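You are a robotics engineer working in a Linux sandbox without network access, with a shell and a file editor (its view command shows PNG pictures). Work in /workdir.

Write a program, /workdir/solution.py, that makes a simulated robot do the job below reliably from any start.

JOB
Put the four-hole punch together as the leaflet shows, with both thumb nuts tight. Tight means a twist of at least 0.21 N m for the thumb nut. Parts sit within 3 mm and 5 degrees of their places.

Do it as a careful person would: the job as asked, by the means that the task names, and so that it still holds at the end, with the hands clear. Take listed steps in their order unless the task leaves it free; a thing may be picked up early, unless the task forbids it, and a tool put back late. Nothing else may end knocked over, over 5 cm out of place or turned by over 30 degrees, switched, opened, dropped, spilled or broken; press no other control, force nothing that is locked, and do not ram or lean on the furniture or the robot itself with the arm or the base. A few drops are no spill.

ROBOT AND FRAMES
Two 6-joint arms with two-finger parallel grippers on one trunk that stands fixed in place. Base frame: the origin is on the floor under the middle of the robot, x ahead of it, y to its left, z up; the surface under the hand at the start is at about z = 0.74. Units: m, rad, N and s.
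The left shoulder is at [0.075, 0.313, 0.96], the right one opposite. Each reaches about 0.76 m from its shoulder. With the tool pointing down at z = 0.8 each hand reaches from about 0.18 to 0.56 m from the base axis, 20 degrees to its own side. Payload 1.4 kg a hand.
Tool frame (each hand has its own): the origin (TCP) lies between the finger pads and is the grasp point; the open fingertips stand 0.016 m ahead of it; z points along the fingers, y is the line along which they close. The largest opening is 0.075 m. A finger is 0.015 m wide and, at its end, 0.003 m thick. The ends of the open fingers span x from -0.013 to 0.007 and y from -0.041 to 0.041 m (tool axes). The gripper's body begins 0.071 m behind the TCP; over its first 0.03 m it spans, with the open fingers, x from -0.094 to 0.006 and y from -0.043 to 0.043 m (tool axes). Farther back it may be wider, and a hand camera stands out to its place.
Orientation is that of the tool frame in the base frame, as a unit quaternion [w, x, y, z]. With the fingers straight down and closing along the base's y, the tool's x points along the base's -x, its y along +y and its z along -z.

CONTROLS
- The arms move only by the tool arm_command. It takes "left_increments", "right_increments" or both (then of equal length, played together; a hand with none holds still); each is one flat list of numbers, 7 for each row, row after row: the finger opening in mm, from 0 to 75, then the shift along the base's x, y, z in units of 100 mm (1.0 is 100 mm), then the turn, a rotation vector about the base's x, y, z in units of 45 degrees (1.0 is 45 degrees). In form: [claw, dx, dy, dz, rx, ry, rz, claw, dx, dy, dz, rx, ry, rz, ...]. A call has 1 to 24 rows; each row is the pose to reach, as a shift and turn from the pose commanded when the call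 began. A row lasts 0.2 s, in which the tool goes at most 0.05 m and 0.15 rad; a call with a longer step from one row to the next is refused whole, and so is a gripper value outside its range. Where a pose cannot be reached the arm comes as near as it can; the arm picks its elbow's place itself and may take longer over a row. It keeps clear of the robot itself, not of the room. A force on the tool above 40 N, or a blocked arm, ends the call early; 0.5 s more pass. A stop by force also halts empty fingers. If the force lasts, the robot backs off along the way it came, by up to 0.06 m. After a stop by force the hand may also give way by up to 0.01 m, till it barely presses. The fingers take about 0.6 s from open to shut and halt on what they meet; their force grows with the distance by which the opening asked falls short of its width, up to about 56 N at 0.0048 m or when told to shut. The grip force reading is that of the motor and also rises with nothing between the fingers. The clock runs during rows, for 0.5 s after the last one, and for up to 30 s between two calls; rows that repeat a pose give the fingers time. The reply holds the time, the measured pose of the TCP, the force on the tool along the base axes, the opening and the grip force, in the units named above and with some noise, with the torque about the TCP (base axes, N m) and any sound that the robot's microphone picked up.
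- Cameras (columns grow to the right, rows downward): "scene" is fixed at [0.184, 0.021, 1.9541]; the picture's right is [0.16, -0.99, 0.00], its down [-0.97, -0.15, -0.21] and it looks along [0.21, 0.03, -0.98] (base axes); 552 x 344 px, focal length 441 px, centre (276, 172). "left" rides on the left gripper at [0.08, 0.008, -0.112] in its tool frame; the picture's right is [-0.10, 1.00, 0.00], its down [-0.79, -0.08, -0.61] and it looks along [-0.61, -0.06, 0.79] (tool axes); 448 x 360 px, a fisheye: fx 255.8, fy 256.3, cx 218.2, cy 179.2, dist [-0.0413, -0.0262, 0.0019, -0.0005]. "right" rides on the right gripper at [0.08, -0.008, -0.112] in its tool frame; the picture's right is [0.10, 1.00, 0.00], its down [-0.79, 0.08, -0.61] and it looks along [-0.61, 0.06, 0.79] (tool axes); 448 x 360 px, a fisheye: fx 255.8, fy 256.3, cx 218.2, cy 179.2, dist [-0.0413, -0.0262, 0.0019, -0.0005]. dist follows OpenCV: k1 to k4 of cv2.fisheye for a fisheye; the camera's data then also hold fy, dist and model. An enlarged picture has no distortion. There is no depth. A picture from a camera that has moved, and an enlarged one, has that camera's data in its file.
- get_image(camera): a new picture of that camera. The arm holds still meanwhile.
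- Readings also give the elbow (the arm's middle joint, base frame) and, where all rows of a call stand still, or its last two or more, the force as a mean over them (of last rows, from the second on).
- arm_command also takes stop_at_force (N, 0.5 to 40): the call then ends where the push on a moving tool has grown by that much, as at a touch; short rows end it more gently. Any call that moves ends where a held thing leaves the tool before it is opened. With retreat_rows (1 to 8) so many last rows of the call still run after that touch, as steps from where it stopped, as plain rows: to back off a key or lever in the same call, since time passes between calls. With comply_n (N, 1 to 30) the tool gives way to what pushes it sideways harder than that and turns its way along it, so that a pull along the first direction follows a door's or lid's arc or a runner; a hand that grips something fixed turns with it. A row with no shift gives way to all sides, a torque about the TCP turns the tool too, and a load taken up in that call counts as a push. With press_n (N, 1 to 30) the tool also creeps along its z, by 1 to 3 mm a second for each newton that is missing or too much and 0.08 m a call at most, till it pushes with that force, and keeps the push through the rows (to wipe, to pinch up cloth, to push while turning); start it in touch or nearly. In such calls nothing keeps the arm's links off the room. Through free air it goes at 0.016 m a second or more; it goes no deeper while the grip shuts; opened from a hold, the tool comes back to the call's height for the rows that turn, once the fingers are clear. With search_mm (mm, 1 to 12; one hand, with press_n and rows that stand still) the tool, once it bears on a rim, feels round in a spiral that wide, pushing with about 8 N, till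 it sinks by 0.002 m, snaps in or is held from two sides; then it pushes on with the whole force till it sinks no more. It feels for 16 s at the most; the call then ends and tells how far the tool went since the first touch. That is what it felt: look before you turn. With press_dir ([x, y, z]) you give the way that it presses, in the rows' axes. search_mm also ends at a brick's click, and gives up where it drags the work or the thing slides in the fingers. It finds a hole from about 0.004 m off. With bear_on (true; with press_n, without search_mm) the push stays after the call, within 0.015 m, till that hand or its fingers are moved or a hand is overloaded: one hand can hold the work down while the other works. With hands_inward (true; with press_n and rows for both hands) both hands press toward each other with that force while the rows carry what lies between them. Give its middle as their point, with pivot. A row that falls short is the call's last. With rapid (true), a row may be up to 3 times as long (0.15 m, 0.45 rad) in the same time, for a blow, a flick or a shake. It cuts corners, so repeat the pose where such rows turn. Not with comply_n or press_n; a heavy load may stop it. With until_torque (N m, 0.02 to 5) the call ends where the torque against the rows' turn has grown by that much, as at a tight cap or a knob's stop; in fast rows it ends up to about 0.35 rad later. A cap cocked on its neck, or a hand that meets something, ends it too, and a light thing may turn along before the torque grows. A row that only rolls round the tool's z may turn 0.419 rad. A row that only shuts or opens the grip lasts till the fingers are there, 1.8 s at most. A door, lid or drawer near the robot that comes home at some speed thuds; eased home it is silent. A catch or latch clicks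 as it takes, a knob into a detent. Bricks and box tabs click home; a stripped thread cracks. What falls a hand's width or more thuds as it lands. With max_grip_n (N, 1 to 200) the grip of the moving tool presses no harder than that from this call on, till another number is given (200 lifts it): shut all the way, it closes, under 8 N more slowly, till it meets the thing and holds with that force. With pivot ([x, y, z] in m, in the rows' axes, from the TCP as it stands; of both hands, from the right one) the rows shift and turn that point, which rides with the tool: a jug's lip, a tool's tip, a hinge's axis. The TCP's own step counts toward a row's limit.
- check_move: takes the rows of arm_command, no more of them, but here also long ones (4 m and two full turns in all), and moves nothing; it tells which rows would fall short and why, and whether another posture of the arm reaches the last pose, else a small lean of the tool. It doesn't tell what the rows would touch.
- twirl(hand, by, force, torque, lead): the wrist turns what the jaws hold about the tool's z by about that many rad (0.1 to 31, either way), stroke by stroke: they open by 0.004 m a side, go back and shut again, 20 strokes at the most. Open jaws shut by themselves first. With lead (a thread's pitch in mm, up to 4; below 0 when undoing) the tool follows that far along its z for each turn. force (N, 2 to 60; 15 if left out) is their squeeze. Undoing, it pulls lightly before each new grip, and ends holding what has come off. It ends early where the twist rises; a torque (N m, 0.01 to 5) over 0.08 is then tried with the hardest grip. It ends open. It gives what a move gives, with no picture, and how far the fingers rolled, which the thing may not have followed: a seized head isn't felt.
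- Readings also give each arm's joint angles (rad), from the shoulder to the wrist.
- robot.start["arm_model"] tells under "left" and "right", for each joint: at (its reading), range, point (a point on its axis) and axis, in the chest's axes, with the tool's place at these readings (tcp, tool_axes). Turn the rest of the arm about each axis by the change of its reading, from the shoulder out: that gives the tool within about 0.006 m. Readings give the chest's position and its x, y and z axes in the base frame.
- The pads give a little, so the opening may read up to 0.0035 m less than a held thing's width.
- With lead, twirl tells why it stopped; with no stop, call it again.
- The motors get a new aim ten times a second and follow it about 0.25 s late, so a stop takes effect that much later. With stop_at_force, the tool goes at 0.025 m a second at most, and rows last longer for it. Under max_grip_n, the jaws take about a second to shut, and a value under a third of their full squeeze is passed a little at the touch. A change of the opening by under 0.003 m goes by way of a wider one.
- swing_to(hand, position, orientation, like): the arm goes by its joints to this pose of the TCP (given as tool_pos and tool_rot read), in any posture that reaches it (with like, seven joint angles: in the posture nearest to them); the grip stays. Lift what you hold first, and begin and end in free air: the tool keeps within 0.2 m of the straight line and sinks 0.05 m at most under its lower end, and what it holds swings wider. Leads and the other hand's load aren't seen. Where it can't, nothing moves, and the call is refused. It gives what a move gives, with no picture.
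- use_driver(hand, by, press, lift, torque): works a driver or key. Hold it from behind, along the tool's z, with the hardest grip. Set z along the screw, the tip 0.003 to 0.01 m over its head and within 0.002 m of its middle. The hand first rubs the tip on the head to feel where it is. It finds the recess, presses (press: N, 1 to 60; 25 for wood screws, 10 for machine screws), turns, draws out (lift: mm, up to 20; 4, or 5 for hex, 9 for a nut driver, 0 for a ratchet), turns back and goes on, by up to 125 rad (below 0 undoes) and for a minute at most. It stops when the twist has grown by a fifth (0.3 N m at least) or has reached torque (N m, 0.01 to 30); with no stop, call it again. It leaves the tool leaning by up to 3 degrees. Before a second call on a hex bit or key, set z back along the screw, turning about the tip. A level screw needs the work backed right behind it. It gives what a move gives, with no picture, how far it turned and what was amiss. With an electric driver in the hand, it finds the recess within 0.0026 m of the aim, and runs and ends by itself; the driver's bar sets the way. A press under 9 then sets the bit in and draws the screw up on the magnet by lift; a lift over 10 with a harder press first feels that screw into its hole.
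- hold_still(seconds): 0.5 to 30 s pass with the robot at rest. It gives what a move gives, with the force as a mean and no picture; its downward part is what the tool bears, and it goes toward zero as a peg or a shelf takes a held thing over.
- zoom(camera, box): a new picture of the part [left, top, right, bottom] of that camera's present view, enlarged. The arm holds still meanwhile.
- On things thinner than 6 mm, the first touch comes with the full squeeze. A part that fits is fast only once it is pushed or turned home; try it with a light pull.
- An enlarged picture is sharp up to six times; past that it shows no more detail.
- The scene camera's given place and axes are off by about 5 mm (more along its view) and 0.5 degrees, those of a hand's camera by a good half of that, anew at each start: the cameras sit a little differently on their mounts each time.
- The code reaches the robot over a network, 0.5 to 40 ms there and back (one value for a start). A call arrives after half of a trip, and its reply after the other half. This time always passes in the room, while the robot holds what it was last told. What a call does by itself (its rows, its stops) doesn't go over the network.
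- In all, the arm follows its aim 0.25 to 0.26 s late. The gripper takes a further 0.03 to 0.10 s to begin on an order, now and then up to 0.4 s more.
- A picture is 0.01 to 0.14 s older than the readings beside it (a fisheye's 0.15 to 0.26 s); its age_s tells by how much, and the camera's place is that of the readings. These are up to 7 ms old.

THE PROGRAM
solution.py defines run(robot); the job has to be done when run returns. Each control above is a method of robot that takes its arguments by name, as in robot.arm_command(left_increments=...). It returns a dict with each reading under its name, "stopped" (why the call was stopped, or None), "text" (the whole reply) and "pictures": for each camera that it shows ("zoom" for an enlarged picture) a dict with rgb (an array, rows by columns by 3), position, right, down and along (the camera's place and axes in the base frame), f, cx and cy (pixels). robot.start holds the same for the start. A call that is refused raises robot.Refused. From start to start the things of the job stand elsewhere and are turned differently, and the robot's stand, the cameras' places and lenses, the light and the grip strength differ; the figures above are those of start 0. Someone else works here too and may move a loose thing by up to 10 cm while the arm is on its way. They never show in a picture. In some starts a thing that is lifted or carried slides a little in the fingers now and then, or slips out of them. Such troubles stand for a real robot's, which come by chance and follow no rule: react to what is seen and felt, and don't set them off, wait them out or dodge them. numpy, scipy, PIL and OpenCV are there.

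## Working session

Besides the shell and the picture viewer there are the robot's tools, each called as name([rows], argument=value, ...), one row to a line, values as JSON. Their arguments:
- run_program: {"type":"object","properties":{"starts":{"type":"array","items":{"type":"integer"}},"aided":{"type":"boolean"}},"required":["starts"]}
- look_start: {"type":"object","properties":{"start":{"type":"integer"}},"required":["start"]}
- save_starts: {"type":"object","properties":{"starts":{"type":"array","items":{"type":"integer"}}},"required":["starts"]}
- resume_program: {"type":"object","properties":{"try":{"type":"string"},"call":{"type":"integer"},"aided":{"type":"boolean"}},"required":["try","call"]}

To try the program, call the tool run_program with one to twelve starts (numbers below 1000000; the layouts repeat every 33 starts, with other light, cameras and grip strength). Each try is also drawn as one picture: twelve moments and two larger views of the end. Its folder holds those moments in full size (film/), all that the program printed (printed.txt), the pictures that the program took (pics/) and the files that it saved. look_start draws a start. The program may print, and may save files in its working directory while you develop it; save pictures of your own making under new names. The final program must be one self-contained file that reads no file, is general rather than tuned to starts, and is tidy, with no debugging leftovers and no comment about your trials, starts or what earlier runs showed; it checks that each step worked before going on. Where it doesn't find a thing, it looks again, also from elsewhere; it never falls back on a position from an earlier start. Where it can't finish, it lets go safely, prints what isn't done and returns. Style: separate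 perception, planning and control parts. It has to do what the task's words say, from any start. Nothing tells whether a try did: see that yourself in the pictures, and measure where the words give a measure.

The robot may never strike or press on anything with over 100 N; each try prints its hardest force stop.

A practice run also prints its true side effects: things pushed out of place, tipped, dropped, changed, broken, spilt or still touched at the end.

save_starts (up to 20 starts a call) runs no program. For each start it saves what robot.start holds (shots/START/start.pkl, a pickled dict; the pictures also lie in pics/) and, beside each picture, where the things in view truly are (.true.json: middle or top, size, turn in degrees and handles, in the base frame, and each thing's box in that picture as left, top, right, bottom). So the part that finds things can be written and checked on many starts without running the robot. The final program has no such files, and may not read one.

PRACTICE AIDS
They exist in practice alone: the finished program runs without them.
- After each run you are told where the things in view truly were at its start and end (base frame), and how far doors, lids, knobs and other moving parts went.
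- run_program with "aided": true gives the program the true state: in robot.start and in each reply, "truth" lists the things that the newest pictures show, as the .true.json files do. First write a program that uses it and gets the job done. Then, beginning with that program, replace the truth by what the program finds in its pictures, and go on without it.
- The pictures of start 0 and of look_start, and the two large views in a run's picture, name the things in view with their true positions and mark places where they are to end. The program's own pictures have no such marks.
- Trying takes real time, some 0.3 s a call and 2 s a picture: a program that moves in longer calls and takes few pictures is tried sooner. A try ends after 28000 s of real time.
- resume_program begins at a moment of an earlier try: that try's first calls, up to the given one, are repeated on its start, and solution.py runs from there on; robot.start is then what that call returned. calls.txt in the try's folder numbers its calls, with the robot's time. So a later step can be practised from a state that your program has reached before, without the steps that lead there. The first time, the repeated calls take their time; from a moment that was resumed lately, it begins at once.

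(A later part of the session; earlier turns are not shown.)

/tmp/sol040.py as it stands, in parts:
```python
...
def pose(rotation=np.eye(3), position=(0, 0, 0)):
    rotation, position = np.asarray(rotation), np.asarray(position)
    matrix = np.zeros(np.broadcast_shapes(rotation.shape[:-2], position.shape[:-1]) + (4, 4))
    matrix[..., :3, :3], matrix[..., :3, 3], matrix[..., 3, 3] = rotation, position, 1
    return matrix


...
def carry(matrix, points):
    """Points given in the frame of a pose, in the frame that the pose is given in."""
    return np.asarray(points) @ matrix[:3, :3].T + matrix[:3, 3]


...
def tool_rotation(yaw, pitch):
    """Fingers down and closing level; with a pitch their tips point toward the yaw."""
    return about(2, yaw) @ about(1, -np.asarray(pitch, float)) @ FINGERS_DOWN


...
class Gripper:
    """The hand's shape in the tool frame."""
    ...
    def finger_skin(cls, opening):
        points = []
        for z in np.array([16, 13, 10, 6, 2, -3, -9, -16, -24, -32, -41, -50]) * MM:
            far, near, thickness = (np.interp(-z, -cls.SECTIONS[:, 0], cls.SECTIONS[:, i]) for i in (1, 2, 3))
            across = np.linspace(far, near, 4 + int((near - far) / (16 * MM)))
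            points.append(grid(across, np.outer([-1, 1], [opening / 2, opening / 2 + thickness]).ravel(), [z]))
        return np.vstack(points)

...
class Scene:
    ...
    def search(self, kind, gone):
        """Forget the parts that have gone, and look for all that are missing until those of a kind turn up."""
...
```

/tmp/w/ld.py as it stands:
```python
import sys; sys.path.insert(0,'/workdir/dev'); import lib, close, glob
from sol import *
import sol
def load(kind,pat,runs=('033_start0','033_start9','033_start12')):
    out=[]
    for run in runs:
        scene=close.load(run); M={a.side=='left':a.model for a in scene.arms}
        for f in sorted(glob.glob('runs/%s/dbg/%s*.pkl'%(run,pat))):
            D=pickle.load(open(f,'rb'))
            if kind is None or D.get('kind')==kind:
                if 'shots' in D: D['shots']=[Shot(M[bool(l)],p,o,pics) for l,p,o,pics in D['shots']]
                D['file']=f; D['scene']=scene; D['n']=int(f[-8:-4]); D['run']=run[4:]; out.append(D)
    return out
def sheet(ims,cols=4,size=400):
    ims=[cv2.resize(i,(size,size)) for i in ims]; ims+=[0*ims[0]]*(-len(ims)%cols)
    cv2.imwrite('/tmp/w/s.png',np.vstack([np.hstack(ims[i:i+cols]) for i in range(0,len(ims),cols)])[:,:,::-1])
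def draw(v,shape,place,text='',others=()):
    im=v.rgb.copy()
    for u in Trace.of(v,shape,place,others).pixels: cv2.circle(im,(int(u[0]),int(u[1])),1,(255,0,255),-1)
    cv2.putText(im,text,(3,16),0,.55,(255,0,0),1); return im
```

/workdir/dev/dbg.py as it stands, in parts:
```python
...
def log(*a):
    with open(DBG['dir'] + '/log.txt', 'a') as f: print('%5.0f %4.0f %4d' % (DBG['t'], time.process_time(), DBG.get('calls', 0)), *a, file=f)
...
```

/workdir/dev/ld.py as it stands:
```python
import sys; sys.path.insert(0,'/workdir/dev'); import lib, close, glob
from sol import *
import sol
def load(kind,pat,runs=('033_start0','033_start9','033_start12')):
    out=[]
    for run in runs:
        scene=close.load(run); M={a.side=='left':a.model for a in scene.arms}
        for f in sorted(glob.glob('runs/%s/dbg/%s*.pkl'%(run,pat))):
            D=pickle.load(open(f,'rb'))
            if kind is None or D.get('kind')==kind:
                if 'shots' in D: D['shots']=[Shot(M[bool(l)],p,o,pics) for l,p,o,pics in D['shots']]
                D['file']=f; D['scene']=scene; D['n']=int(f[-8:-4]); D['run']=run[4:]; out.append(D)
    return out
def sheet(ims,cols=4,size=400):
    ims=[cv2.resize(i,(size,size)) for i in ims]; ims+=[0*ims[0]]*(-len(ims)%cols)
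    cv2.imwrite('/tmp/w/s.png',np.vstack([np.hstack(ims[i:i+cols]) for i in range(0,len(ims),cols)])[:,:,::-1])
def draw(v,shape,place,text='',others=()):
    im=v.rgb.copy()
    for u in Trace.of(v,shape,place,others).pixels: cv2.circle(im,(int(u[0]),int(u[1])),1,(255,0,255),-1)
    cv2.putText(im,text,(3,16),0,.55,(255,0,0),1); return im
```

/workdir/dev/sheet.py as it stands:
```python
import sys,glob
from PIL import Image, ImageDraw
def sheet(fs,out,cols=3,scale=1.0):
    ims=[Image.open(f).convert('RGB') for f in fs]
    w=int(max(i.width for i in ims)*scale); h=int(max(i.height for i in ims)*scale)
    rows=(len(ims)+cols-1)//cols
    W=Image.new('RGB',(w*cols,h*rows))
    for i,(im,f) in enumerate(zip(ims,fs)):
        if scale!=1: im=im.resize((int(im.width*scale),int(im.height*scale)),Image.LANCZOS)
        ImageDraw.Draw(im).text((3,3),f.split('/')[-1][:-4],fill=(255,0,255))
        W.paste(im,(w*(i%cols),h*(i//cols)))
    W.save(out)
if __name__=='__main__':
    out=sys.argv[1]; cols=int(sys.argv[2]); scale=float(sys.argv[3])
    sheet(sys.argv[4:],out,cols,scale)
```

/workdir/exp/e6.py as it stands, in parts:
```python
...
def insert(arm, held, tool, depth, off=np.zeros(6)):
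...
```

```bash
cd /workdir && python3 - <<'E'
import glob,re
rows=[]
for f in glob.glob('runs/04[12]_*/log.txt')+glob.glob('runs/034_*/log.txt'):
    p=None; c=None
    for l in open(f):
        if 'PICK' in l: p=l[16:].strip(); c=None
        if ' closed ' in l and p: c=l[16:].strip(); rows.append([int(re.search(r'pitch (\d+)',p)[1]),f[5:-8],p,c,''])
        if ' held [' in l and c: rows[-1][4]=l[16:].strip().split(']')[1]; c=None
for r in sorted(rows):
    if r[0]>=37: print(r[1],re.sub(r'tilt.*cost','',r[2][5:]),r[3][7:],'|',r[4])
E
python3 dev/sheet.py /tmp/w/s.png 1 1.0 runs/042_start28/dbg/0025_pre.jpg runs/042_start28/dbg/0027_pre.jpg; grep -n "def outstretched" -A8 src/*.py; sed -n 95,201p src/a_geometry.py
```

```text
034_start5 pin right [628.4 -86.9 765.1]  7.4 pitch 37 elbow 0.76 final 0.0147 53.1 miss [-3.7  5.6  4.7 -0.5  1.7  1.9] |  [-3.6 -4.6 11.  -1.   0.5  0.2
042_start20 pin right [583.  -52.7 765.2]  6.3 pitch 37 elbow 1.12 final 0.0148 57.2 miss [-0.9  4.4  0.6  0.6  0.4  1.9] |  [-1.2 -0.4  3.6 -0.8  0.2  2.2
042_start25 pin right [ 620.2 -501.4  765.3]  6.2 pitch 37 elbow 0.86 final 0.0145 56.8 miss [ 0.1  3.6 -0.3 -1.3  3.2  2.7] |  [-11.9  -3.2  36.6  -0.7   1.7   0.3
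042_start25 pin right [625.7 -93.8 764.5]  6.8 pitch 37 elbow 0.66 final 0.0142 56.9 miss [-0.9  0.1 -4.  -0.4  2.6  1.6] |  [  3.6 -14.5 -10.9  -2.2  -0.3   1.6
042_start29 pin right [583.8 -65.2 764.8]  6.4 pitch 37 elbow 1.11 final 0.0145 50.9 miss [ 1.6  5.   0.9 -1.3 -0.5  1. ] |  [-6.4 -5.  19.6 -1.6  0.8  1.6
042_start30 pin right [ 654.2 -176.9  764.8]  6.3 pitch 37 elbow 0.80 final 0.0142 55.1 miss [ 0.3 -0.2  0.8  0.2 -1.5  0.2] |  [-0.4 -6.6  1.3 -1.  -0.   2.2
042_start30 spring left [695.1 297.3 753.2]  7.9 pitch 37 elbow 0.52 final 0.0137 55.3 miss [-0.6  0.4  2.  -0.5  0.5  1.8] |  [478.   -3.  623.5  -0.7  -0.1  -0.4
034_start0 handle bar right [ 480.1 -243.7  750. ]  6.3 pitch 38 elbow 1.91 final 0.0315 56.2 miss [ 2.2 -3.   2.9  1.8 -0.6  0.3] |  [ 0.9 -4.9  3.5 -0.3  0.2  1.1
034_start5 die left [690.5 252.8 748.4]  6.4 pitch 38 elbow 0.54 final 0.0164 53.0 miss [ 0.1 -5.7  1.4  1.  -0.3  1.7] |  [-5.2  2.2 15.7  0.1  0.3  0.1
041_start11 paper bed right [479.6  87.8 749.2]  9.2 pitch 38 elbow 0.91 relay 0.0575 54.3 miss [-5.   5.2  0.7  0.1  0.8 -0. ] |  [-7.   1.1  5.7  0.4  0.2 -1.1
041_start18 collar left [624.   56.9 746.1]  7.3 pitch 38 elbow 0.78 final 0.0 43.8 miss [-2.4  1.   3.   0.  -0.2  0.9] | 
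041_start18 collar right [604.2  -4.  746.2]  7.3 pitch 38 elbow 0.78 final 0.0206 57.3 miss [-1.2  0.8  1.1  0.5 -0.   0.4] |  [-2.  -9.9  6.  -1.8  0.2  2.1
041_start19 collar left [600.1 352.3 746. ]  8.3 pitch 38 elbow 1.08 final 0.0201 57.9 miss [ 0.4 -0.3  3.8  0.8 -0.1  0.2] |  [-1.2 -6.5  3.5 -0.5 -0.1  1.1
041_start7 guide bar right [ 489.1 -174.5  748. ]  10.7 pitch 38 elbow 1.82 final 0.026 59.1 miss [-1.3  2.7 -1.4  0.7  0.2  0.9] |  [-2.6 -2.6  0.9 -0.1  0.1 -0.7
041_start7 thumb nut right [ 522.3 -112.1  805.2]  7.2 pitch 38 elbow 1.19 relay 0.0265 59.0 miss [ 1.1  4.2  0.9  0.  -0.2  1.2] |  [  1.7 -34.9  -4.8  -2.4   0.3   0.7
041_start7 thumb nut right [397.5 -24.6 754. ]  7.7 pitch 38 elbow 0.93 relay 0.0 45.2 miss [-49.1 106.6  -1.8 -15.  -15.2 -57. ] | 
042_start21 spring left [675.8 400.1 753. ]  7.5 pitch 38 elbow 0.61 final 0.0142 58.6 miss [-1.  -0.4  1.8  1.   0.8  2.2] |  [-1915.4     2.1 -2490.      0.5    -0.      0.3
042_start26 pin right [ 654. -165.  765.]  6.2 pitch 38 elbow 0.82 final 0.0148 60.4 miss [-0.1  7.7 -3.6  0.2  0.3  2.1] |  [ 1.6 -3.3 -5.1 -0.6 -0.1  1.2
042_start29 handle bar right [ 506.9 -196.7  750. ]  6.5 pitch 38 elbow 1.80 final 0.0314 50.8 miss [ 1.  -4.5 -3.8  0.4 -0.8  1.7] |  [ 0.7 -5.6 -2.7 -3.1  0.2  2. 
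042_start30 collar left [652.4 257.5 746. ]  8.2 pitch 38 elbow 0.96 relay 0.0202 54.6 miss [-1.1  1.3  1.5  1.7  0.8  0.6] |  [ 0.5 -7.3 -1.6 -0.5 -0.1  0.8
042_start30 die left [340.   70.  749.1]  11.1 pitch 38 elbow 1.23 final 0.0169 55.5 miss [ 6.   2.3 -2.8 -0.8  1.5 -0.9] |  [  2.2  61.8 -13.1   0.6  -0.3  -1.7
042_start20 collar left [515.1 386.9 752.2]  8.1 pitch 39 elbow 1.80 final 0.0205 57.3 miss [-2.3  1.9  3.8  0.5 -0.3 -0.7] |  [-4.  20.5 12.8  1.   0.  -4.3
042_start30 die left [492.1 318.8 754.3]  17.0 pitch 41 elbow 1.01 relay 0.0162 54.8 miss [-1.1  3.1  1.4  0.8  0.6 -0. ] |  [ 0.3 13.4  1.6  0.3 -0.  -1.2
034_start0 collar left [688.2 506.  746. ]  10.3 pitch 45 elbow 0.64 final 0.0205 56.1 miss [ 1.2 -3.7 -0.1  2.1 -0.2  2.3] |  [-1.  -9.8  4.  -0.7 -0.2  2. 
034_start5 die left [666.8  84.3 749.5]  8.3 pitch 45 elbow 0.73 final 0.0164 53.5 miss [0.3 4.9 0.2 0.6 0.1 1.6] |  [-2.4 -4.2  9.4  0.2  0.2 -1.8
041_start17 collar left [712.6 364.  746. ]  9.7 pitch 45 elbow 0.72 final 0.0206 58.1 miss [ 0.9  0.1 -2.2  1.7 -0.2  1.2] |  [ 0.5 -6.5 -2.1  0.3 -0.1  0.9
041_start2 collar left [588.1 241.8 746. ]  9.8 pitch 45 elbow 1.58 final 0.0198 51.3 miss [ 1.6  4.5  2.6 -0.3  0.7  0.3] |  [-2.1 -3.1  8.5  0.4 -0.1 -0.1
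041_start50 collar left [713.1 363.1 746. ]  9.7 pitch 45 elbow 0.71 final 0.0206 58.0 miss [ 1.6 -0.1  2.4  0.6  0.8  0.7] |  [-0.2 -3.4  0.9 -0.3 -0.2  0.3
041_start83 collar left [712.8 362.7 746. ]  9.7 pitch 45 elbow 0.73 final 0.0205 58.6 miss [1.3 0.9 1.4 0.3 0.3 1.2] |  [ 0.3 -5.1 -1.2 -0.6 -0.1  0.7
041_start9 collar left [465.9 430.9 746.2]  10.7 pitch 45 elbow 2.13 final 0.0206 53.9 miss [-2.  -0.4  1.8  1.7 -0.5  1. ] |  [ -0.2 -10.8   0.7   0.4  -0.1   0.3
042_start21 die left [685.7 223.  748.5]  8.6 pitch 45 elbow 0.82 final 0.0171 57.6 miss [-0.9 -1.1  1.1  1.7  0.7  1.1] |  [-4.2 -4.8 16.7  2.1  0.3 -2. 
042_start23 handle bar left [ 379.4 -189.4  750. ]  9.5 pitch 45 elbow 0.51 final 0.0318 55.2 miss [ -7.2   8.4 -10.4   0.4  -0.4   0.7] |  [-0.8 -8.9 -6.2 -2.3 -0.2 -0.4
042_start24 spring left [599.9 408.5 753. ]  8.6 pitch 45 elbow 1.51 final 0.014 54.3 miss [-1.2  2.3  0.  -0.  -1.3 -0.4] |  [2225.9   -2.7 2216.6    0.4   -0.1    0.2
042_start25 collar left [589.5 405.5 746. ]  10.7 pitch 45 elbow 1.49 final 0.0203 56.8 miss [ 2.5  1.2  1.4  0.7 -0.5 -0.9] |  [-0.9 -9.1  3.7 -0.4 -0.1 -0.6
042_start25 spring left [565.2  89.1 757.2]  9.5 pitch 45 elbow 0.85 final 0.0143 56.9 miss [ 0.5 -1.   4.   2.7 -0.6  1.1] |  [1667.7    2.1 1664.8   -0.1   -0.3   -0.1
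042_start27 collar left [694.8 362.8 746. ]  9.7 pitch 45 elbow 0.71 final 0.0203 59.9 miss [-1.2 -1.  -2.3  2.9  0.7  1.5] |  [-2.5 -5.7  9.8 -1.  -0.   1.3
042_start30 spring right [658.3 -15.1 753.2]  10.8 pitch 45 elbow 0.48 final 0.0146 54.6 miss [-0.2 -6.1  0.9 -0.5  2.7  4.2] |  [-2.  -0.7  1.7  0.1 -0.   0.2
034_start0 pin right [362.2  -5.9 747.3]  27.5 pitch 47 elbow 1.80 relay 0.014 56.6 miss [-5.1  3.6 -0.3  0.  -0.2 -0.6] |  [ 0.9  5.6  4.7 -0.2  0.1 -0.8
034_start0 pin right [ 663.7 -400.5  764. ]  35.8 pitch 52 elbow 1.12 relay 0.0146 56.0 miss [-0.8 10.9 -3.1 -2.2  0.8 -2.6] |  [ 0.9 68.7 -5.7 -3.   0.4  5.4
041_start17 collar left [744.4 353.  746. ]  12.9 pitch 52 elbow 0.58 relay 0.0198 58.1 miss [-1.  12.8 -2.7 -3.  -0.8 -2.6] |  [ 0.3 -5.7 -1.7 -0.8  0.   1.5
041_start50 collar left [737.1 343.7 746. ]  8.7 pitch 52 elbow 0.68 relay 0.0205 58.0 miss [-0.4 10.9 -0.9 -2.2  0.  -4.1] |  [ -1.1 -13.4   5.9  -1.7  -0.1   0.6
041_start83 collar left [746.8 335.9 746.1]  10.2 pitch 52 elbow 0.67 relay 0.02 58.5 miss [-3.7 14.1  1.9 -3.2 -0.1 -4.4] |  [ 0.  -3.9 -0.1 -0.4 -0.1  0.3
042_start29 pin right [ 685.  -203.5  765.8]  11.3 pitch 52 elbow 1.14 final 0.0145 50.7 miss [ 6.6 -1.2 -2.7 -0.  -0.2  2. ] |  [-2.3 30.1 12.7 -0.3  0.6  1.5
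041_start2 paper bed left [575.8  10.5 749.2]  12.7 pitch 53 elbow 0.86 relay 0.0578 51.4 miss [ 1.9  7.7 -1.7 -1.4  0.6  0.2] |  [-3.6 -0.6  7.3  1.9 -1.2 -1.9
042_start21 handle bar right [ 645.8 -445.9  750.5]  23.3 pitch 53 elbow 0.47 relay 0.0315 57.7 miss [10.5 15.8  7.7 -2.6  0.8 -7.1] |  [ 3.4  2.8  3.7 -1.4  0.3  1.2
042_start23 spring left [716.1 384.9 753.1]  11.0 pitch 53 elbow 0.80 final 0.0135 54.7 miss [-3.3 23.6 -8.9 -2.1  0.4 -4.9] |  [-634.3   -1.7 -462.9    0.3   -0.1    0.1
042_start24 die left [742.5 227.4 753.1]  11.4 pitch 53 elbow 0.73 final 0.0154 53.9 miss [ 2.  15.3 -2.8 -4.  -0.3 -5.1] |  [-2.3 59.9 13.8 -0.2  0.   3.5
042_start28 die left [735.3 229.4 749. ]  7.8 pitch 53 elbow 0.63 relay 0.0 43.7 miss [ 5.4 14.1  3.2 -4.6 -0.3 -6.1] | 
042_start28 die left [740.7 238.5 748.7]  11.6 pitch 53 elbow 0.66 relay 0.0 41.6 miss [ 2.2 19.1  0.1 -2.6  0.5 -3.8] | 
042_start30 thumb nut right [ 721.9 -325.1  746.5]  8.0 pitch 53 elbow 0.73 relay 0.0264 54.8 miss [ 1.3 16.2  1.2 -2.8 -0.7 -3.7] |  [ -0.2 -17.7   1.   -0.4   0.2  -0.1
src/d_calib.py:57:    def outstretched(self, true):
src/d_calib.py-58-        """Whether the arm is so straight at true tool poses that a fast move leaves it shaking."""
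src/d_calib.py-59-        return (self.posture(true)[..., 2] < 0.65) | (self.kinematics.backward(true)[..., 2] < 0.5)
src/d_calib.py-60-
src/d_calib.py-61-
src/d_calib.py-62-@dataclass
src/d_calib.py-63-class Shot:
src/d_calib.py-64-    """Enlarged pictures taken by a hand's camera in one posture."""
src/d_calib.py-65-
def yaw_of(matrix):
    return np.arctan2(matrix[..., 1, 0], matrix[..., 0, 0])


def tool_rotation(yaw, pitch):
    """Fingers down and closing level; with a pitch their tips point toward the yaw."""
    return about(2, yaw) @ about(1, -np.asarray(pitch, float)) @ FINGERS_DOWN


def unit(vector):
    return vector / (np.linalg.norm(vector, axis=-1, keepdims=True) + 1e-12)


def rotation_onto(start, end):
    """The least rotation that takes one unit vector to another."""
    axis = np.cross(start, end)
    sine = np.linalg.norm(axis, axis=-1, keepdims=True)
    axis = np.where(sine > 1e-9, unit(axis), [1.0, 0.0, 0.0])
    return turn(axis * np.arctan2(sine, np.sum(start * end, -1, keepdims=True)))


def angle_between(a, b):
    return np.arccos(np.clip(np.sum(unit(a) * unit(b), -1), -1, 1))


def wrap(angle):
    return (angle + np.pi) % (2 * np.pi) - np.pi


def grid(*axes):
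    """All combinations of the values, one in each row."""
    return np.stack(np.meshgrid(*axes, indexing="ij"), -1).reshape(-1, len(axes))


class Kinematics:
    """Closed-form kinematics of one arm.

    A posture is (azimuth, shoulder, elbow, wrist pitch, wrist swing, roll), the
    same for both arms, with the elbow at zero when it is straight.
    """

    JOINTS = [0, 1, 3, 4, 5, 6]
    # An arm that is straighter than this shakes.
    LEAST_ELBOW = 0.32

    def __init__(self, model, chest):
        at, limits, points, axes = (np.array(model[key], float)[self.JOINTS]
                                    for key in ("at", "range", "point", "axis"))
        tool_axes = np.array(model["tool_axes"], float).T
        outward = unit(np.cross(axes[1], UP))
        links = np.diff(points, axis=0) @ np.array([outward, UP]).T
        self.shoulder = np.r_[points[0, :2], points[1, 2]] + chest
        self.offset = links[0, 0]
        self.upper, self.fore = np.linalg.norm(links[1:3], axis=1)
        self.bend = at[1] + at[2] - np.arctan2(*links[2])
        pitch = at[1:4].sum()
        self.drop = links[3] @ [np.sin(pitch), np.cos(pitch)]
        wrist = points[3] + self.drop * (np.sin(pitch) * outward + np.cos(pitch) * UP)
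        self.tool = tool_axes.T @ (np.array(model["tcp"]) - wrist)
        self.signs = np.sign([axes[0, 2], 1, 1, 1, axes[4] @ outward, -axes[5] @ tool_axes[:, 2]])
        self.zeros = np.array([0, 0, self.bend, 0, np.pi / 2, 0])
        self.low, self.high = np.sort((limits.T - self.zeros) * self.signs, axis=0)

    def readings(self, posture):
        """The seven joint angles as the robot counts them."""
        return np.insert(posture * self.signs + self.zeros, 2, 0.0)

    def spare(self, posture):
        """How far each joint is from its nearer end."""
        return np.minimum(posture - self.low, self.high - posture)

    def allowed(self, posture):
        """The nearest posture that keeps the joints off their ends and the elbow bent."""
        short = np.maximum(self.LEAST_ELBOW - posture[..., 2:3], 0)
        return (posture + short * [0, -0.49, 1, -0.51, 0, 0]).clip(self.low + 0.005, self.high - 0.005)

    def forward(self, posture):
        azimuth, lean, elbow, wrist, swing, roll = np.moveaxis(posture, -1, 0)
        pitch = lean + elbow + self.bend + wrist
        links = ((self.upper, lean), (self.fore, lean + elbow), (self.drop, pitch))
        out = self.offset + sum(length * np.sin(angle) for length, angle in links)
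        up = sum(length * np.cos(angle) for length, angle in links)
        rotation = (about(2, azimuth) @ about(1, pitch - np.pi) @ about(0, swing)
                    @ about(2, roll) @ FINGERS_DOWN)
        centre = self.shoulder + np.stack([out * np.cos(azimuth), out * np.sin(azimuth), up], -1)
        return pose(rotation, centre + rotation @ self.tool)

    def jacobian(self, posture):
        """The tool's turn and shift for each radian of each joint, one joint in each row."""
        posture = posture[..., None, :]
        return twist_between(self.forward(posture), self.forward(posture + 1e-5 * np.eye(6))) / 1e-5

    def backward(self, tool):
        """The posture for a tool pose; beyond reach its elbow is straight."""
        x, y, z = np.moveaxis(tool[..., :3, 3] - tool[..., :3, :3] @ self.tool - self.shoulder, -1, 0)
        azimuth = np.arctan2(y, x)
        hand = about(2, -azimuth) @ tool[..., :3, :3] @ FINGERS_DOWN
        pitch = np.pi + np.arctan2(hand[..., 0, 2], hand[..., 2, 2])
        swing = np.arcsin(np.clip(-hand[..., 1, 2], -1, 1))
        roll = np.arctan2(hand[..., 1, 0], hand[..., 1, 1])
        out = np.hypot(x, y) - self.offset - self.drop * np.sin(pitch)
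        up = z - self.drop * np.cos(pitch)
        cosine = (out ** 2 + up ** 2 - self.upper ** 2 - self.fore ** 2) / (2 * self.upper * self.fore)
        elbow = np.arccos(np.clip(cosine, -1, 1))
        lean = np.arctan2(out, up) - np.arctan2(self.fore * np.sin(elbow),
                                                self.upper + self.fore * np.cos(elbow))
        return np.stack([azimuth, lean, elbow, pitch - lean - elbow - self.bend, swing, roll], -1)
```

View /tmp/w/s.png

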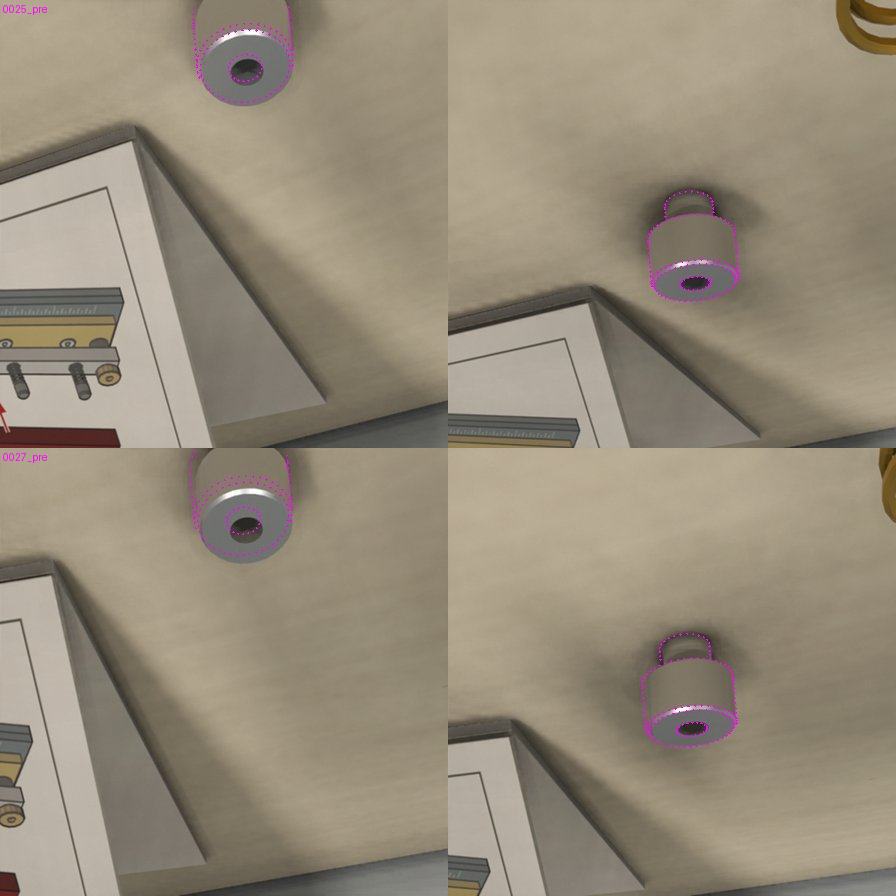

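```bash
cd /workdir && sed -n 188,193p runs/042_start28/calls.txt | cut -c1-300; ls runs/042_start28; cat > /tmp/t4.py <<'E'
import sys; sys.path.insert(0,'/workdir/dev')
from ld import *
scene=close.load('042_start28'); m=scene.arms[0].model
for p in (45,48.5,52.5):
    T=pose(tool_rotation(0,np.radians(p))); z=carry(T,Gripper.finger_skin(0.02))[:,2].min()
    print(p,'camera above tips',(carry(T@m.mount,Gripper.CAMERA.skin)[:,2].min()-z)*1e3,'eye',((T@m.mount)[2,3]-z)*1e3,'body',(carry(T,Gripper.BODY.skin)[:,2].min()-z)*1e3,(T@m.mount)[2,:3])
E
OMP_NUM_THREADS=1 python3 /tmp/t4.py;  awk '($3>=1055 && $3<=1300)' runs/042_start20/log.txt | grep -v "held\|ray\|slid\|blob" | cut -c12-150
```

```text
188 242.0 s zoom
189 248.0 s arm_command
190 249.5 s arm_command
191 250.4 s arm_command
192 252.6 s arm_command
193 253.5 s arm_command
calls.txt
dbg
film
film.png
log.txt
pics
printed.txt
solution.py
45 camera above tips 21.60664328032338 eye 36.413465601455755 body 38.18376618407357 [ 0.1  1.  -0.1]
48.5 camera above tips 12.851182483152959 eye 27.795581714056627 body 28.96096447036192 [ 0.1  1.  -0.1]
52.5 camera above tips 2.7184214326452065 eye 17.82149897124642 body 18.29035617515226 [0.1 1.  0. ]
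1055  ref 0.65 1255 [-2.7 -7.9 -3.2 -0.7  0.7  0.1]
1055  done pin 175 2 0.74 [-39.5 -15.7  -0.    0.5  -1.6   0.3] True no truth
1055 SEATED pin
1055 PICK handle bar right [ 444.4 -276.8  750. ] tilt 0 cost 3.0 pitch 23 elbow 1.93 final
1059  bar 0.99 523 [-0.5  7.4 -1.2  1.5 -1.7 -0. ]
1059  bar 0.99 514 [-1.1  5.1  2.2  2.5  0.5 -1.3]
1059  delta [-1.5 12.6  1.   4.  -1.3 -1.3] no truth
1062  closed 0.0316 57.0 miss [ 0.3  4.  -1.4  0.3 -0.7  1.7]
1066 balance [-2.   0.6 -9.  14.6  1.2 -2.4] weight [ 1.4  3.9 -1. ]
1067  ref 0.67 4264 [ -6.3   7.7 -12.1  -1.1   1.8   1.2]
1070  ref 1.00 50 [ 0.2 -1.   0.6 -2.4 -3.4 -6.7]
1073   gap [12.2  8.4] [-10.4 -12.   -1.4   2.1  -9.3  10.3] [0.7, 0.5, 3.1]
1075   settled [-0.4 -0.9 -2.6 -0.8 -0.7 12.4]
1077   gap [6.4 5.6] [-9.9 -2.6 -5.5 -0.8 -1.8  6. ] [1.9, 0.9, 4.7]
1081   gap [6.3 5.7] [-8.9 -1.7 -2.6 -2.7 -3.   6. ] [1.4, 0.4, 4.0]
1084  ref 1.00 142 [-4.3  0.2 14.1 -0.3 17.7 -9.5]
1087 LAG [  2.3  23.5   8.4 -33.9   0.8   0. ] elbow 0.94
1087   gap [16.3 14.2] [-8.2 -6.8 -7.7 -1.3 -8.3 15.3] [4.4, 2.7, 6.0]
1089   settled [ 1.7  4.  -2.9  2.  -0.1  8.5]
1091 LAG [  0.1   9.7   8.9 -22.5   2.8  -1. ] elbow 0.96
1091   gap [6.4 6.3] [-2.4 -0.2 -3.7  2.7 -0.6  6.3] [0.1, 0.1, 2.0]
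1095   gap [7.4 5.7] [-9.2 -5.3 -3.5  0.2 -3.2  6.5] [1.1, 2.0, 3.2]
1098  ref 1.00 204 [ 0.5  0.2 -1.3  6.6 20.2  5. ]
1101   gap [2.  1.4] [-2.2 -1.8 -3.8 -1.9 -8.3  1.7] [-3.8, -3.4, -0.3]
1103   gap [2.4 1. ] [-4.4 -4.4 -7.  -1.7 -8.5  1.7] [-0.2, 0.1, 2.8]
1105   settled [ 4.8  1.9 -4.  -5.5 -0.3 10. ]
1107   gap [6.2 5.3] [-2.1 -2.9 -5.2 -5.7 -0.2  5.7] [-1.7, 0.6, 1.7]
1111   gap [7.  5.5] [-5.5 -4.8 -8.7 -7.6 -3.1  6.2] [1.5, 1.8, 2.4]
1114  ref 1.00 210 [-2.4  0.2 -2.3  0.4  7.1  0.9]
1117 LAG [  2.3  -0.5   9.9 -21.6  -0.9  -5.3] elbow 0.73
1117   gap [5.6 4.7] [-1.1 -2.8 -1.2 -0.7 -8.2  5.2] [-0.3, 1.1, 1.8]
1119   settled [ 3.1  0.6 -5.9  6.3 -0.2  9.6]
1121   gap [6.7 5.4] [-4.  -4.  -5.7  6.7 -1.4  6.1] [-0.5, -0.2, 3.6]
1125   gap [8.9 5.6] [ -3.8 -10.4  -4.5   4.2  -2.2   7.2] [2.0, 3.4, 3.5]
1128  ref 1.00 131 [ 1.   0.3 -3.2  0.5 23.9 -3. ]
1131 LAG [  5.2   8.4   5.7 -21.3   3.   -1.3] elbow 0.70
1131   gap [9.3 8.3] [-7.3 -3.1 -9.6 -2.1  3.9  8.8] [1.5, 1.4, 6.0]
1133   settled [ 2.9 -0.1 -5.5 -9.4  0.1 10.7]
1135   gap [9.1 8.1] [-11.   -3.   -7.6  -9.5  -1.4   8.6] [0.9, 1.4, 4.1]
1139   gap [8.1 8.8] [ -5.1   2.4  -8.1 -12.4  -3.    8.4] [3.6, 3.6, 2.0]
1142  ref 0.98 156 [ 0.2 -0.1  0.2  0.3 -3.7 -2. ]
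1145 LAG [  1.5  16.   -3.1 -18.9  10.   -1.1] elbow 0.73
1145   gap [ 9.7 10. ] [-11.8   1.   -7.6  -2.6   5.1   9.8] [2.0, 1.1, 5.1]
1147   settled [ 1.5 -1.2 -7.2  1.5 -1.1 12.2]
1149 LAG [  1.6   7.9   8.2 -16.3   4.   -1.3] elbow 0.65
1149   gap [5.9 5.9] [-5.9 -0.1 -5.4  0.2 -2.1  5.9] [1.7, 2.5, 4.7]
1153   gap [10.2  5.4] [ -6.1 -15.3  -8.5   5.1  -0.8   7.8] [1.1, 1.3, 2.5]
1156  ref 1.00 209 [-1.   0.   2.8  1.3  0.   0.4]
1159   gap [9.1 5.3] [ -6.2 -12.   -4.    1.3   5.3   7.2] [2.7, 3.2, 4.6]
1161   settled [-0.6  0.6 -3.2 10.6 -0.1 11. ]
1163   gap [5.7 5.4] [-7.1 -0.8 -6.9 10.8 -1.8  5.6] [1.9, 2.5, 4.2]
1167   gap [4.6 6.1] [-8.5  4.8  3.5  7.9 -0.3  5.4] [-6.6, -5.7, -0.8]
1170  ref 0.99 197 [-0.4 -0.   1.2  0.4  0.   0.1]
1173 LAG [ -2.5   3.8  -0.6 -18.8   9.7   4.2] elbow 0.76
1173   gap [3.4 5.2] [-2.5  5.8 -8.2 -1.5  7.2  4.3] [3.5, 3.0, 5.5]
1175   settled [  1.9  -1.   -0.8 -13.3  -0.2   9.8]
1177   gap [7.2 5.5] [ -7.6  -5.3  -3.8 -12.2  -1.1   6.3] [-0.6, -0.5, 2.2]
1181   gap [5.3 5.9] [ -6.2   2.   -4.8 -13.3  -0.7   5.6] [-0.2, -0.5, 5.0]
1182 SETBACK the handle bar doesn't go into its seat
1186 balance [-2.4 -7.7  4.5  0.5  4.4  3.7] weight [3.4 0.  1.4]
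1242 spot base 0.60 [454.   4.] -90
1242 punch fits ['0.63', '0.62', '0.29'] [ 0.   0.  -3.  -0.9  0.4  0. ]
1244  ref 0.72 1340 [-6.  -8.1  7.1  1.5  0.7 -0.8]
1246  ref 0.62 1561 [-0.4 -3.1 -0.9  0.3 -1.3 -0.5]
1246  done pin 225 2 0.83 [-36.4   7.2   0.   -0.3  -1.7   0.3] True no truth
1248  ref 0.77 1428 [-14.1 -23.5  -2.2   1.2  -2.3  -0.7]
1250  ref 0.78 1436 [13.5 -3.  12.   0.1  0.9  0.2]
1250  done pin 228 2 0.78 [-46.7  -0.1   0.   -0.4  -1.9   0.8] True no truth
1252  ref 0.76 1385 [  5.5 -26.5  20.3   2.7  -2.1  -0.8]
1254  ref 0.74 1435 [-26.7   7.5 -23.    0.3   0.5   0.8]
1254  done pin 231 2 0.78 [-40.4  -0.2   0.   -1.1  -2.1   1.5] True no truth
1256  ref 0.66 1374 [-28.   -1.3 -13.9   0.4  -2.9   1.4]
1258  ref 0.64 1272 [ 2.8  3.8 14.1  1.3  1.1 -0.1]
1258  done pin 234 2 0.77 [-20.1  33.4   0.   -1.4  -1.    0.2] True no truth
1260 PICK handle bar right [ 405. -270.  750.] tilt 0 cost 3.3 pitch 23 elbow 2.10 final
1264  bar 0.93 521 [-1.9  7.5  1.5 -2.9  0.2  1.1]
1264  bar 0.94 506 [-2.4  8.7  1.2  0.  -0.1 -1.3]
1264  delta [-4.4 16.2  2.7 -2.9  0.  -0.3] no truth
1267  closed 0.0318 57.2 miss [5.2 2.6 0.4 0.3 0.3 1.7]
1271 balance [-1.6  4.6 -7.  11.7  6.6  3.9] weight [ 0.6  3.4 -0.4]
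1272  ref 0.75 4216 [ 6.6 -8.9  5.7  0.7  2.8 -1.9]
1275  ref 0.99 434 [-0.   0.3 -2.7  0.9 -0.   1.8]
1278 LAG [ -1.    5.6   7.6 -22.1   4.    2.2] elbow 0.97
1278   gap [5.  4.1] [-1.4 -2.9 -0.1  0.2 -7.1  4.5] [1.7, 1.6, 3.7]
1280   settled [ 3.7 -2.8  2.1 -0.7 -1.   8.4]
1282   gap [5.6 4.8] [-4.3 -2.6 -2.  -1.  -1.   5.2] [-3.7, -1.1, 3.7]
1286 LAG [ -0.    8.   19.  -31.3   2.2   3.7] elbow 1.03
1286   gap [4.9 7.8] [ 2.   9.   1.5 -5.  -1.8  6.4] [1.2, 1.8, 5.6]
1289  ref 1.00 200 [ 0.4  0.1 -0.9  0.8 -0.1  0.3]
1292 LAG [ -1.6  14.7   4.2 -21.4   6.9   3.8] elbow 0.98
1292   gap [8.8 7.6] [-7.3 -3.7  0.4  0.5 -7.7  8.2] [1.1, 0.8, 2.8]
1294   settled [ 3.1 -2.1  3.6  3.9 -1.  10.1]
1296   gap [1.1 0. ] [-1.1 -3.5  2.9  3.5 -1.   0.6] [0.9, 1.1, 2.4]
1300 FAILED call cap
```

```bash
cd /workdir && python3 - <<'E'
import glob,re
for f in sorted(glob.glob('runs/042_*/log.txt')):
    on=False; out=[]
    for l in open(f):
        if 'PICK' in l:
            if out: print(f[14:16],' '.join(out))
            on=('handle' in l or 'guide' in l) and 'final' in l and not ('start20' in f and 'handle' in l); out=[l.split()[4]] if on else []
        elif on and '  ref ' in l:
            m=re.search(r'ref (\S+) (\d+) \[(.*)\]',l); v=m[3].split(); out.append('R(%s %s: %s)'%(m[1],m[2],' '.join('%.0f'%float(x) for x in v[2:])))
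        elif on and '  gap ' in l: v=re.search(r'gap \[(.*?)\]',l)[1].split(); out.append('%.0f/%.0f'%(float(v[0]),float(v[1])))
        elif on and 'SETBACK' in l: out.append('SETBACK'); on=False
    if out: print(f[14:16],' '.join(out))
E
```

```text
20 guide R(0.81 4166: 4 1 2 -0) R(1.00 745: -1 2 -0 1) 26/24 16/15 8/7 1/-2 R(0.94 1077: 1 -0 -1 -0) R(0.77 1998: -3 -2 1 -1)
21 guide R(0.89 3622: 4 1 1 1) R(1.00 730: -3 0 -0 -1) 19/19 9/9 2/2 R(0.92 1030: 4 -1 2 0) R(0.86 1887: -7 -0 -0 0)
21 handle R(0.80 3442: 2 1 2 1) R(1.00 418: -2 -0 -0 -0) 7/7 6/5 5/10 R(1.00 397: -0 0 -0 0) 7/9 6/6 5/6 R(1.00 416: -0 0 -0 -2) 7/8 0/1 R(0.99 1188: 4 0 3 -2) R(0.86 3088: -4 -1 -4 0)
22 guide R(0.72 4604: 1 -0 2 0) R(0.90 409: -1 -21 -17 6) 20/18 22/6 19/22 18/18 16/21 R(1.00 378: 1 -2 -2 3) 17/17 17/11 20/1 16/20 15/15 18/4 R(1.00 441: 0 -0 0 -2) 18/17 19/10 19/16 20/6 R(0.99 452: -2 0 -0 0) 19/15 19/10 18/13 19/7 R(0.88 471: -1 0 -0 -4) 24/16 15/11 14/2 6/-3 -3/-4 R(0.97 1102: 0 3 2 -3) R(0.50 2667: 0 26 12 -5) R(0.66 3030: 3 1 5 2) SETBACK
22 guide R(0.71 4596: -1 1 2 0) R(0.83 529: -1 -5 -3 5) 23/24 16/15 8/8 0/0 R(0.91 1075: 3 3 4 -4) R(0.75 2537: 3 3 -1 -0)
23 guide R(0.85 5594: 2 1 -2 -1) R(1.00 439: -1 -0 -0 -0) 18/18 10/11 3/3 1/0 R(0.97 1084: -3 -1 -0 0) R(0.83 2595: -2 1 1 1)
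23 handle R(0.80 3605: -2 1 -3 -0) R(0.00 0: 0 0 0 0) 8/7 10/4 10/4 R(0.00 0: 0 0 0 0) 12/4 15/7 15/7 R(0.00 0: 0 0 0 0) 22/8 14/4 11/4 R(0.00 0: 0 0 0 0) 16/5 13/3 8/5 R(0.00 0: 0 0 0 0) 15/4 21/5 8/6 R(0.00 0: 0 0 0 0) 20/5 18/3 12/4 R(0.00 0: 0 0 0 0) 20/4 10/0 6/2 R(0.00 0: 0 0 0 0) 20/3 27/4 14/8 SETBACK
23 handle R(0.80 5564: -3 1 -2 -1) R(1.00 436: 1 0 0 -1) 7/10 5/6 5/6 R(1.00 430: 1 -0 -0 -2) 9/8 5/6 5/6 R(1.00 435: 1 1 1 -2) 7/8 6/6 6/6 R(1.00 436: -0 -0 -0 -2) 9/8 6/6 5/7 R(1.00 438: -1 -0 -0 -2) 9/8 6/6 4/6 R(1.00 419: -0 0 0 -2) 8/8 6/6 4/6 R(1.00 423: -0 0 0 -2) 9/8 4/5 1/0 R(0.99 545: -3 -4 3 -1) R(0.68 4457: 3 3 -1 -2)
24 guide R(0.85 3980: -1 1 2 -1) R(1.00 711: 0 1 -3 2) 26/25 16/15 3/3 1/-1 R(0.90 1027: -0 0 1 0) R(0.89 2009: 4 -0 1 -2)
25 guide R(0.80 4248: 6 2 2 0) R(1.00 772: -2 1 0 1) 17/15 5/5 0/-1 R(0.92 1120: 1 -0 -1 0) R(0.80 2048: 3 1 0 -2)
25 handle R(0.74 4583: 2 1 3 1) R(1.00 248: -1 -0 0 0) 6/5 7/4 4/6 R(0.99 435: -1 0 0 1) 6/5 -1/-0 R(0.99 1112: 1 0 -3 0) R(0.81 3479: 3 0 0 -2)
26 guide R(0.81 3943: -3 -0 0 -1) R(1.00 726: -0 1 0 2) 17/17 7/6 1/-1 R(0.92 1040: 3 -2 0 -0) R(0.89 1947: 1 2 -1 -1)
26 handle R(0.76 3771: -0 -2 2 0) R(1.00 426: -2 1 0 1) 6/6 0/-0 R(0.99 1155: -0 0 -1 0) R(0.79 3467: 0 1 0 -1)
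27 guide R(0.83 4009: -2 2 1 1) R(1.00 774: 1 -0 0 0) 26/25 13/16 7/8 1/0 R(0.97 1115: 2 -1 1 0) R(0.90 1989: -2 1 -1 0)
27 handle R(0.79 3938: 2 1 1 2) R(1.00 254: -1 1 0 -0) 7/5 1/0 R(0.99 1139: -1 0 -1 -0) R(0.85 3506: -3 -0 1 1)
29 guide R(0.80 4502: -2 2 3 2) R(1.00 442: 1 -1 -0 1) 19/20 7/8 -0/-0 R(0.97 1036: 5 -1 0 -0) R(0.90 1891: -8 2 -2 1)
29 handle R(0.78 3631: 0 1 4 1) R(0.00 0: 0 0 0 0) 8/7 6/5 8/4 R(0.00 0: 0 0 0 0) 7/5 6/5 2/-1 R(0.99 483: -0 -2 -4 1) R(0.75 3389: 8 5 0 -2)
30 guide R(0.86 4003: 3 2 1 -1) R(0.98 782: -1 -0 0 1) 18/18 10/10 -0/-2 R(0.95 999: 3 -1 0 0) R(0.88 2055: 1 1 -2 -2)
30 handle R(0.77 4085: 5 1 -1 -1) R(1.00 450: 0 -1 0 2) 4/8 -0/0 R(0.99 1220: 2 0 1 -0) R(0.82 3594: -1 0 -2 -2)
31 guide R(0.83 4429: -1 0 3 -1) R(1.00 738: 1 1 -0 1) 15/16 3/3 1/-1 R(0.95 1064: 2 -1 -0 -1) R(0.89 1890: -5 0 -2 2)
31 handle R(0.79 4314: -3 -0 4 -0) R(1.00 242: 2 0 -0 -0) 8/5 6/5 2/-0 R(0.99 1086: 2 2 -1 0) R(0.83 3275: -0 0 -1 0)
```

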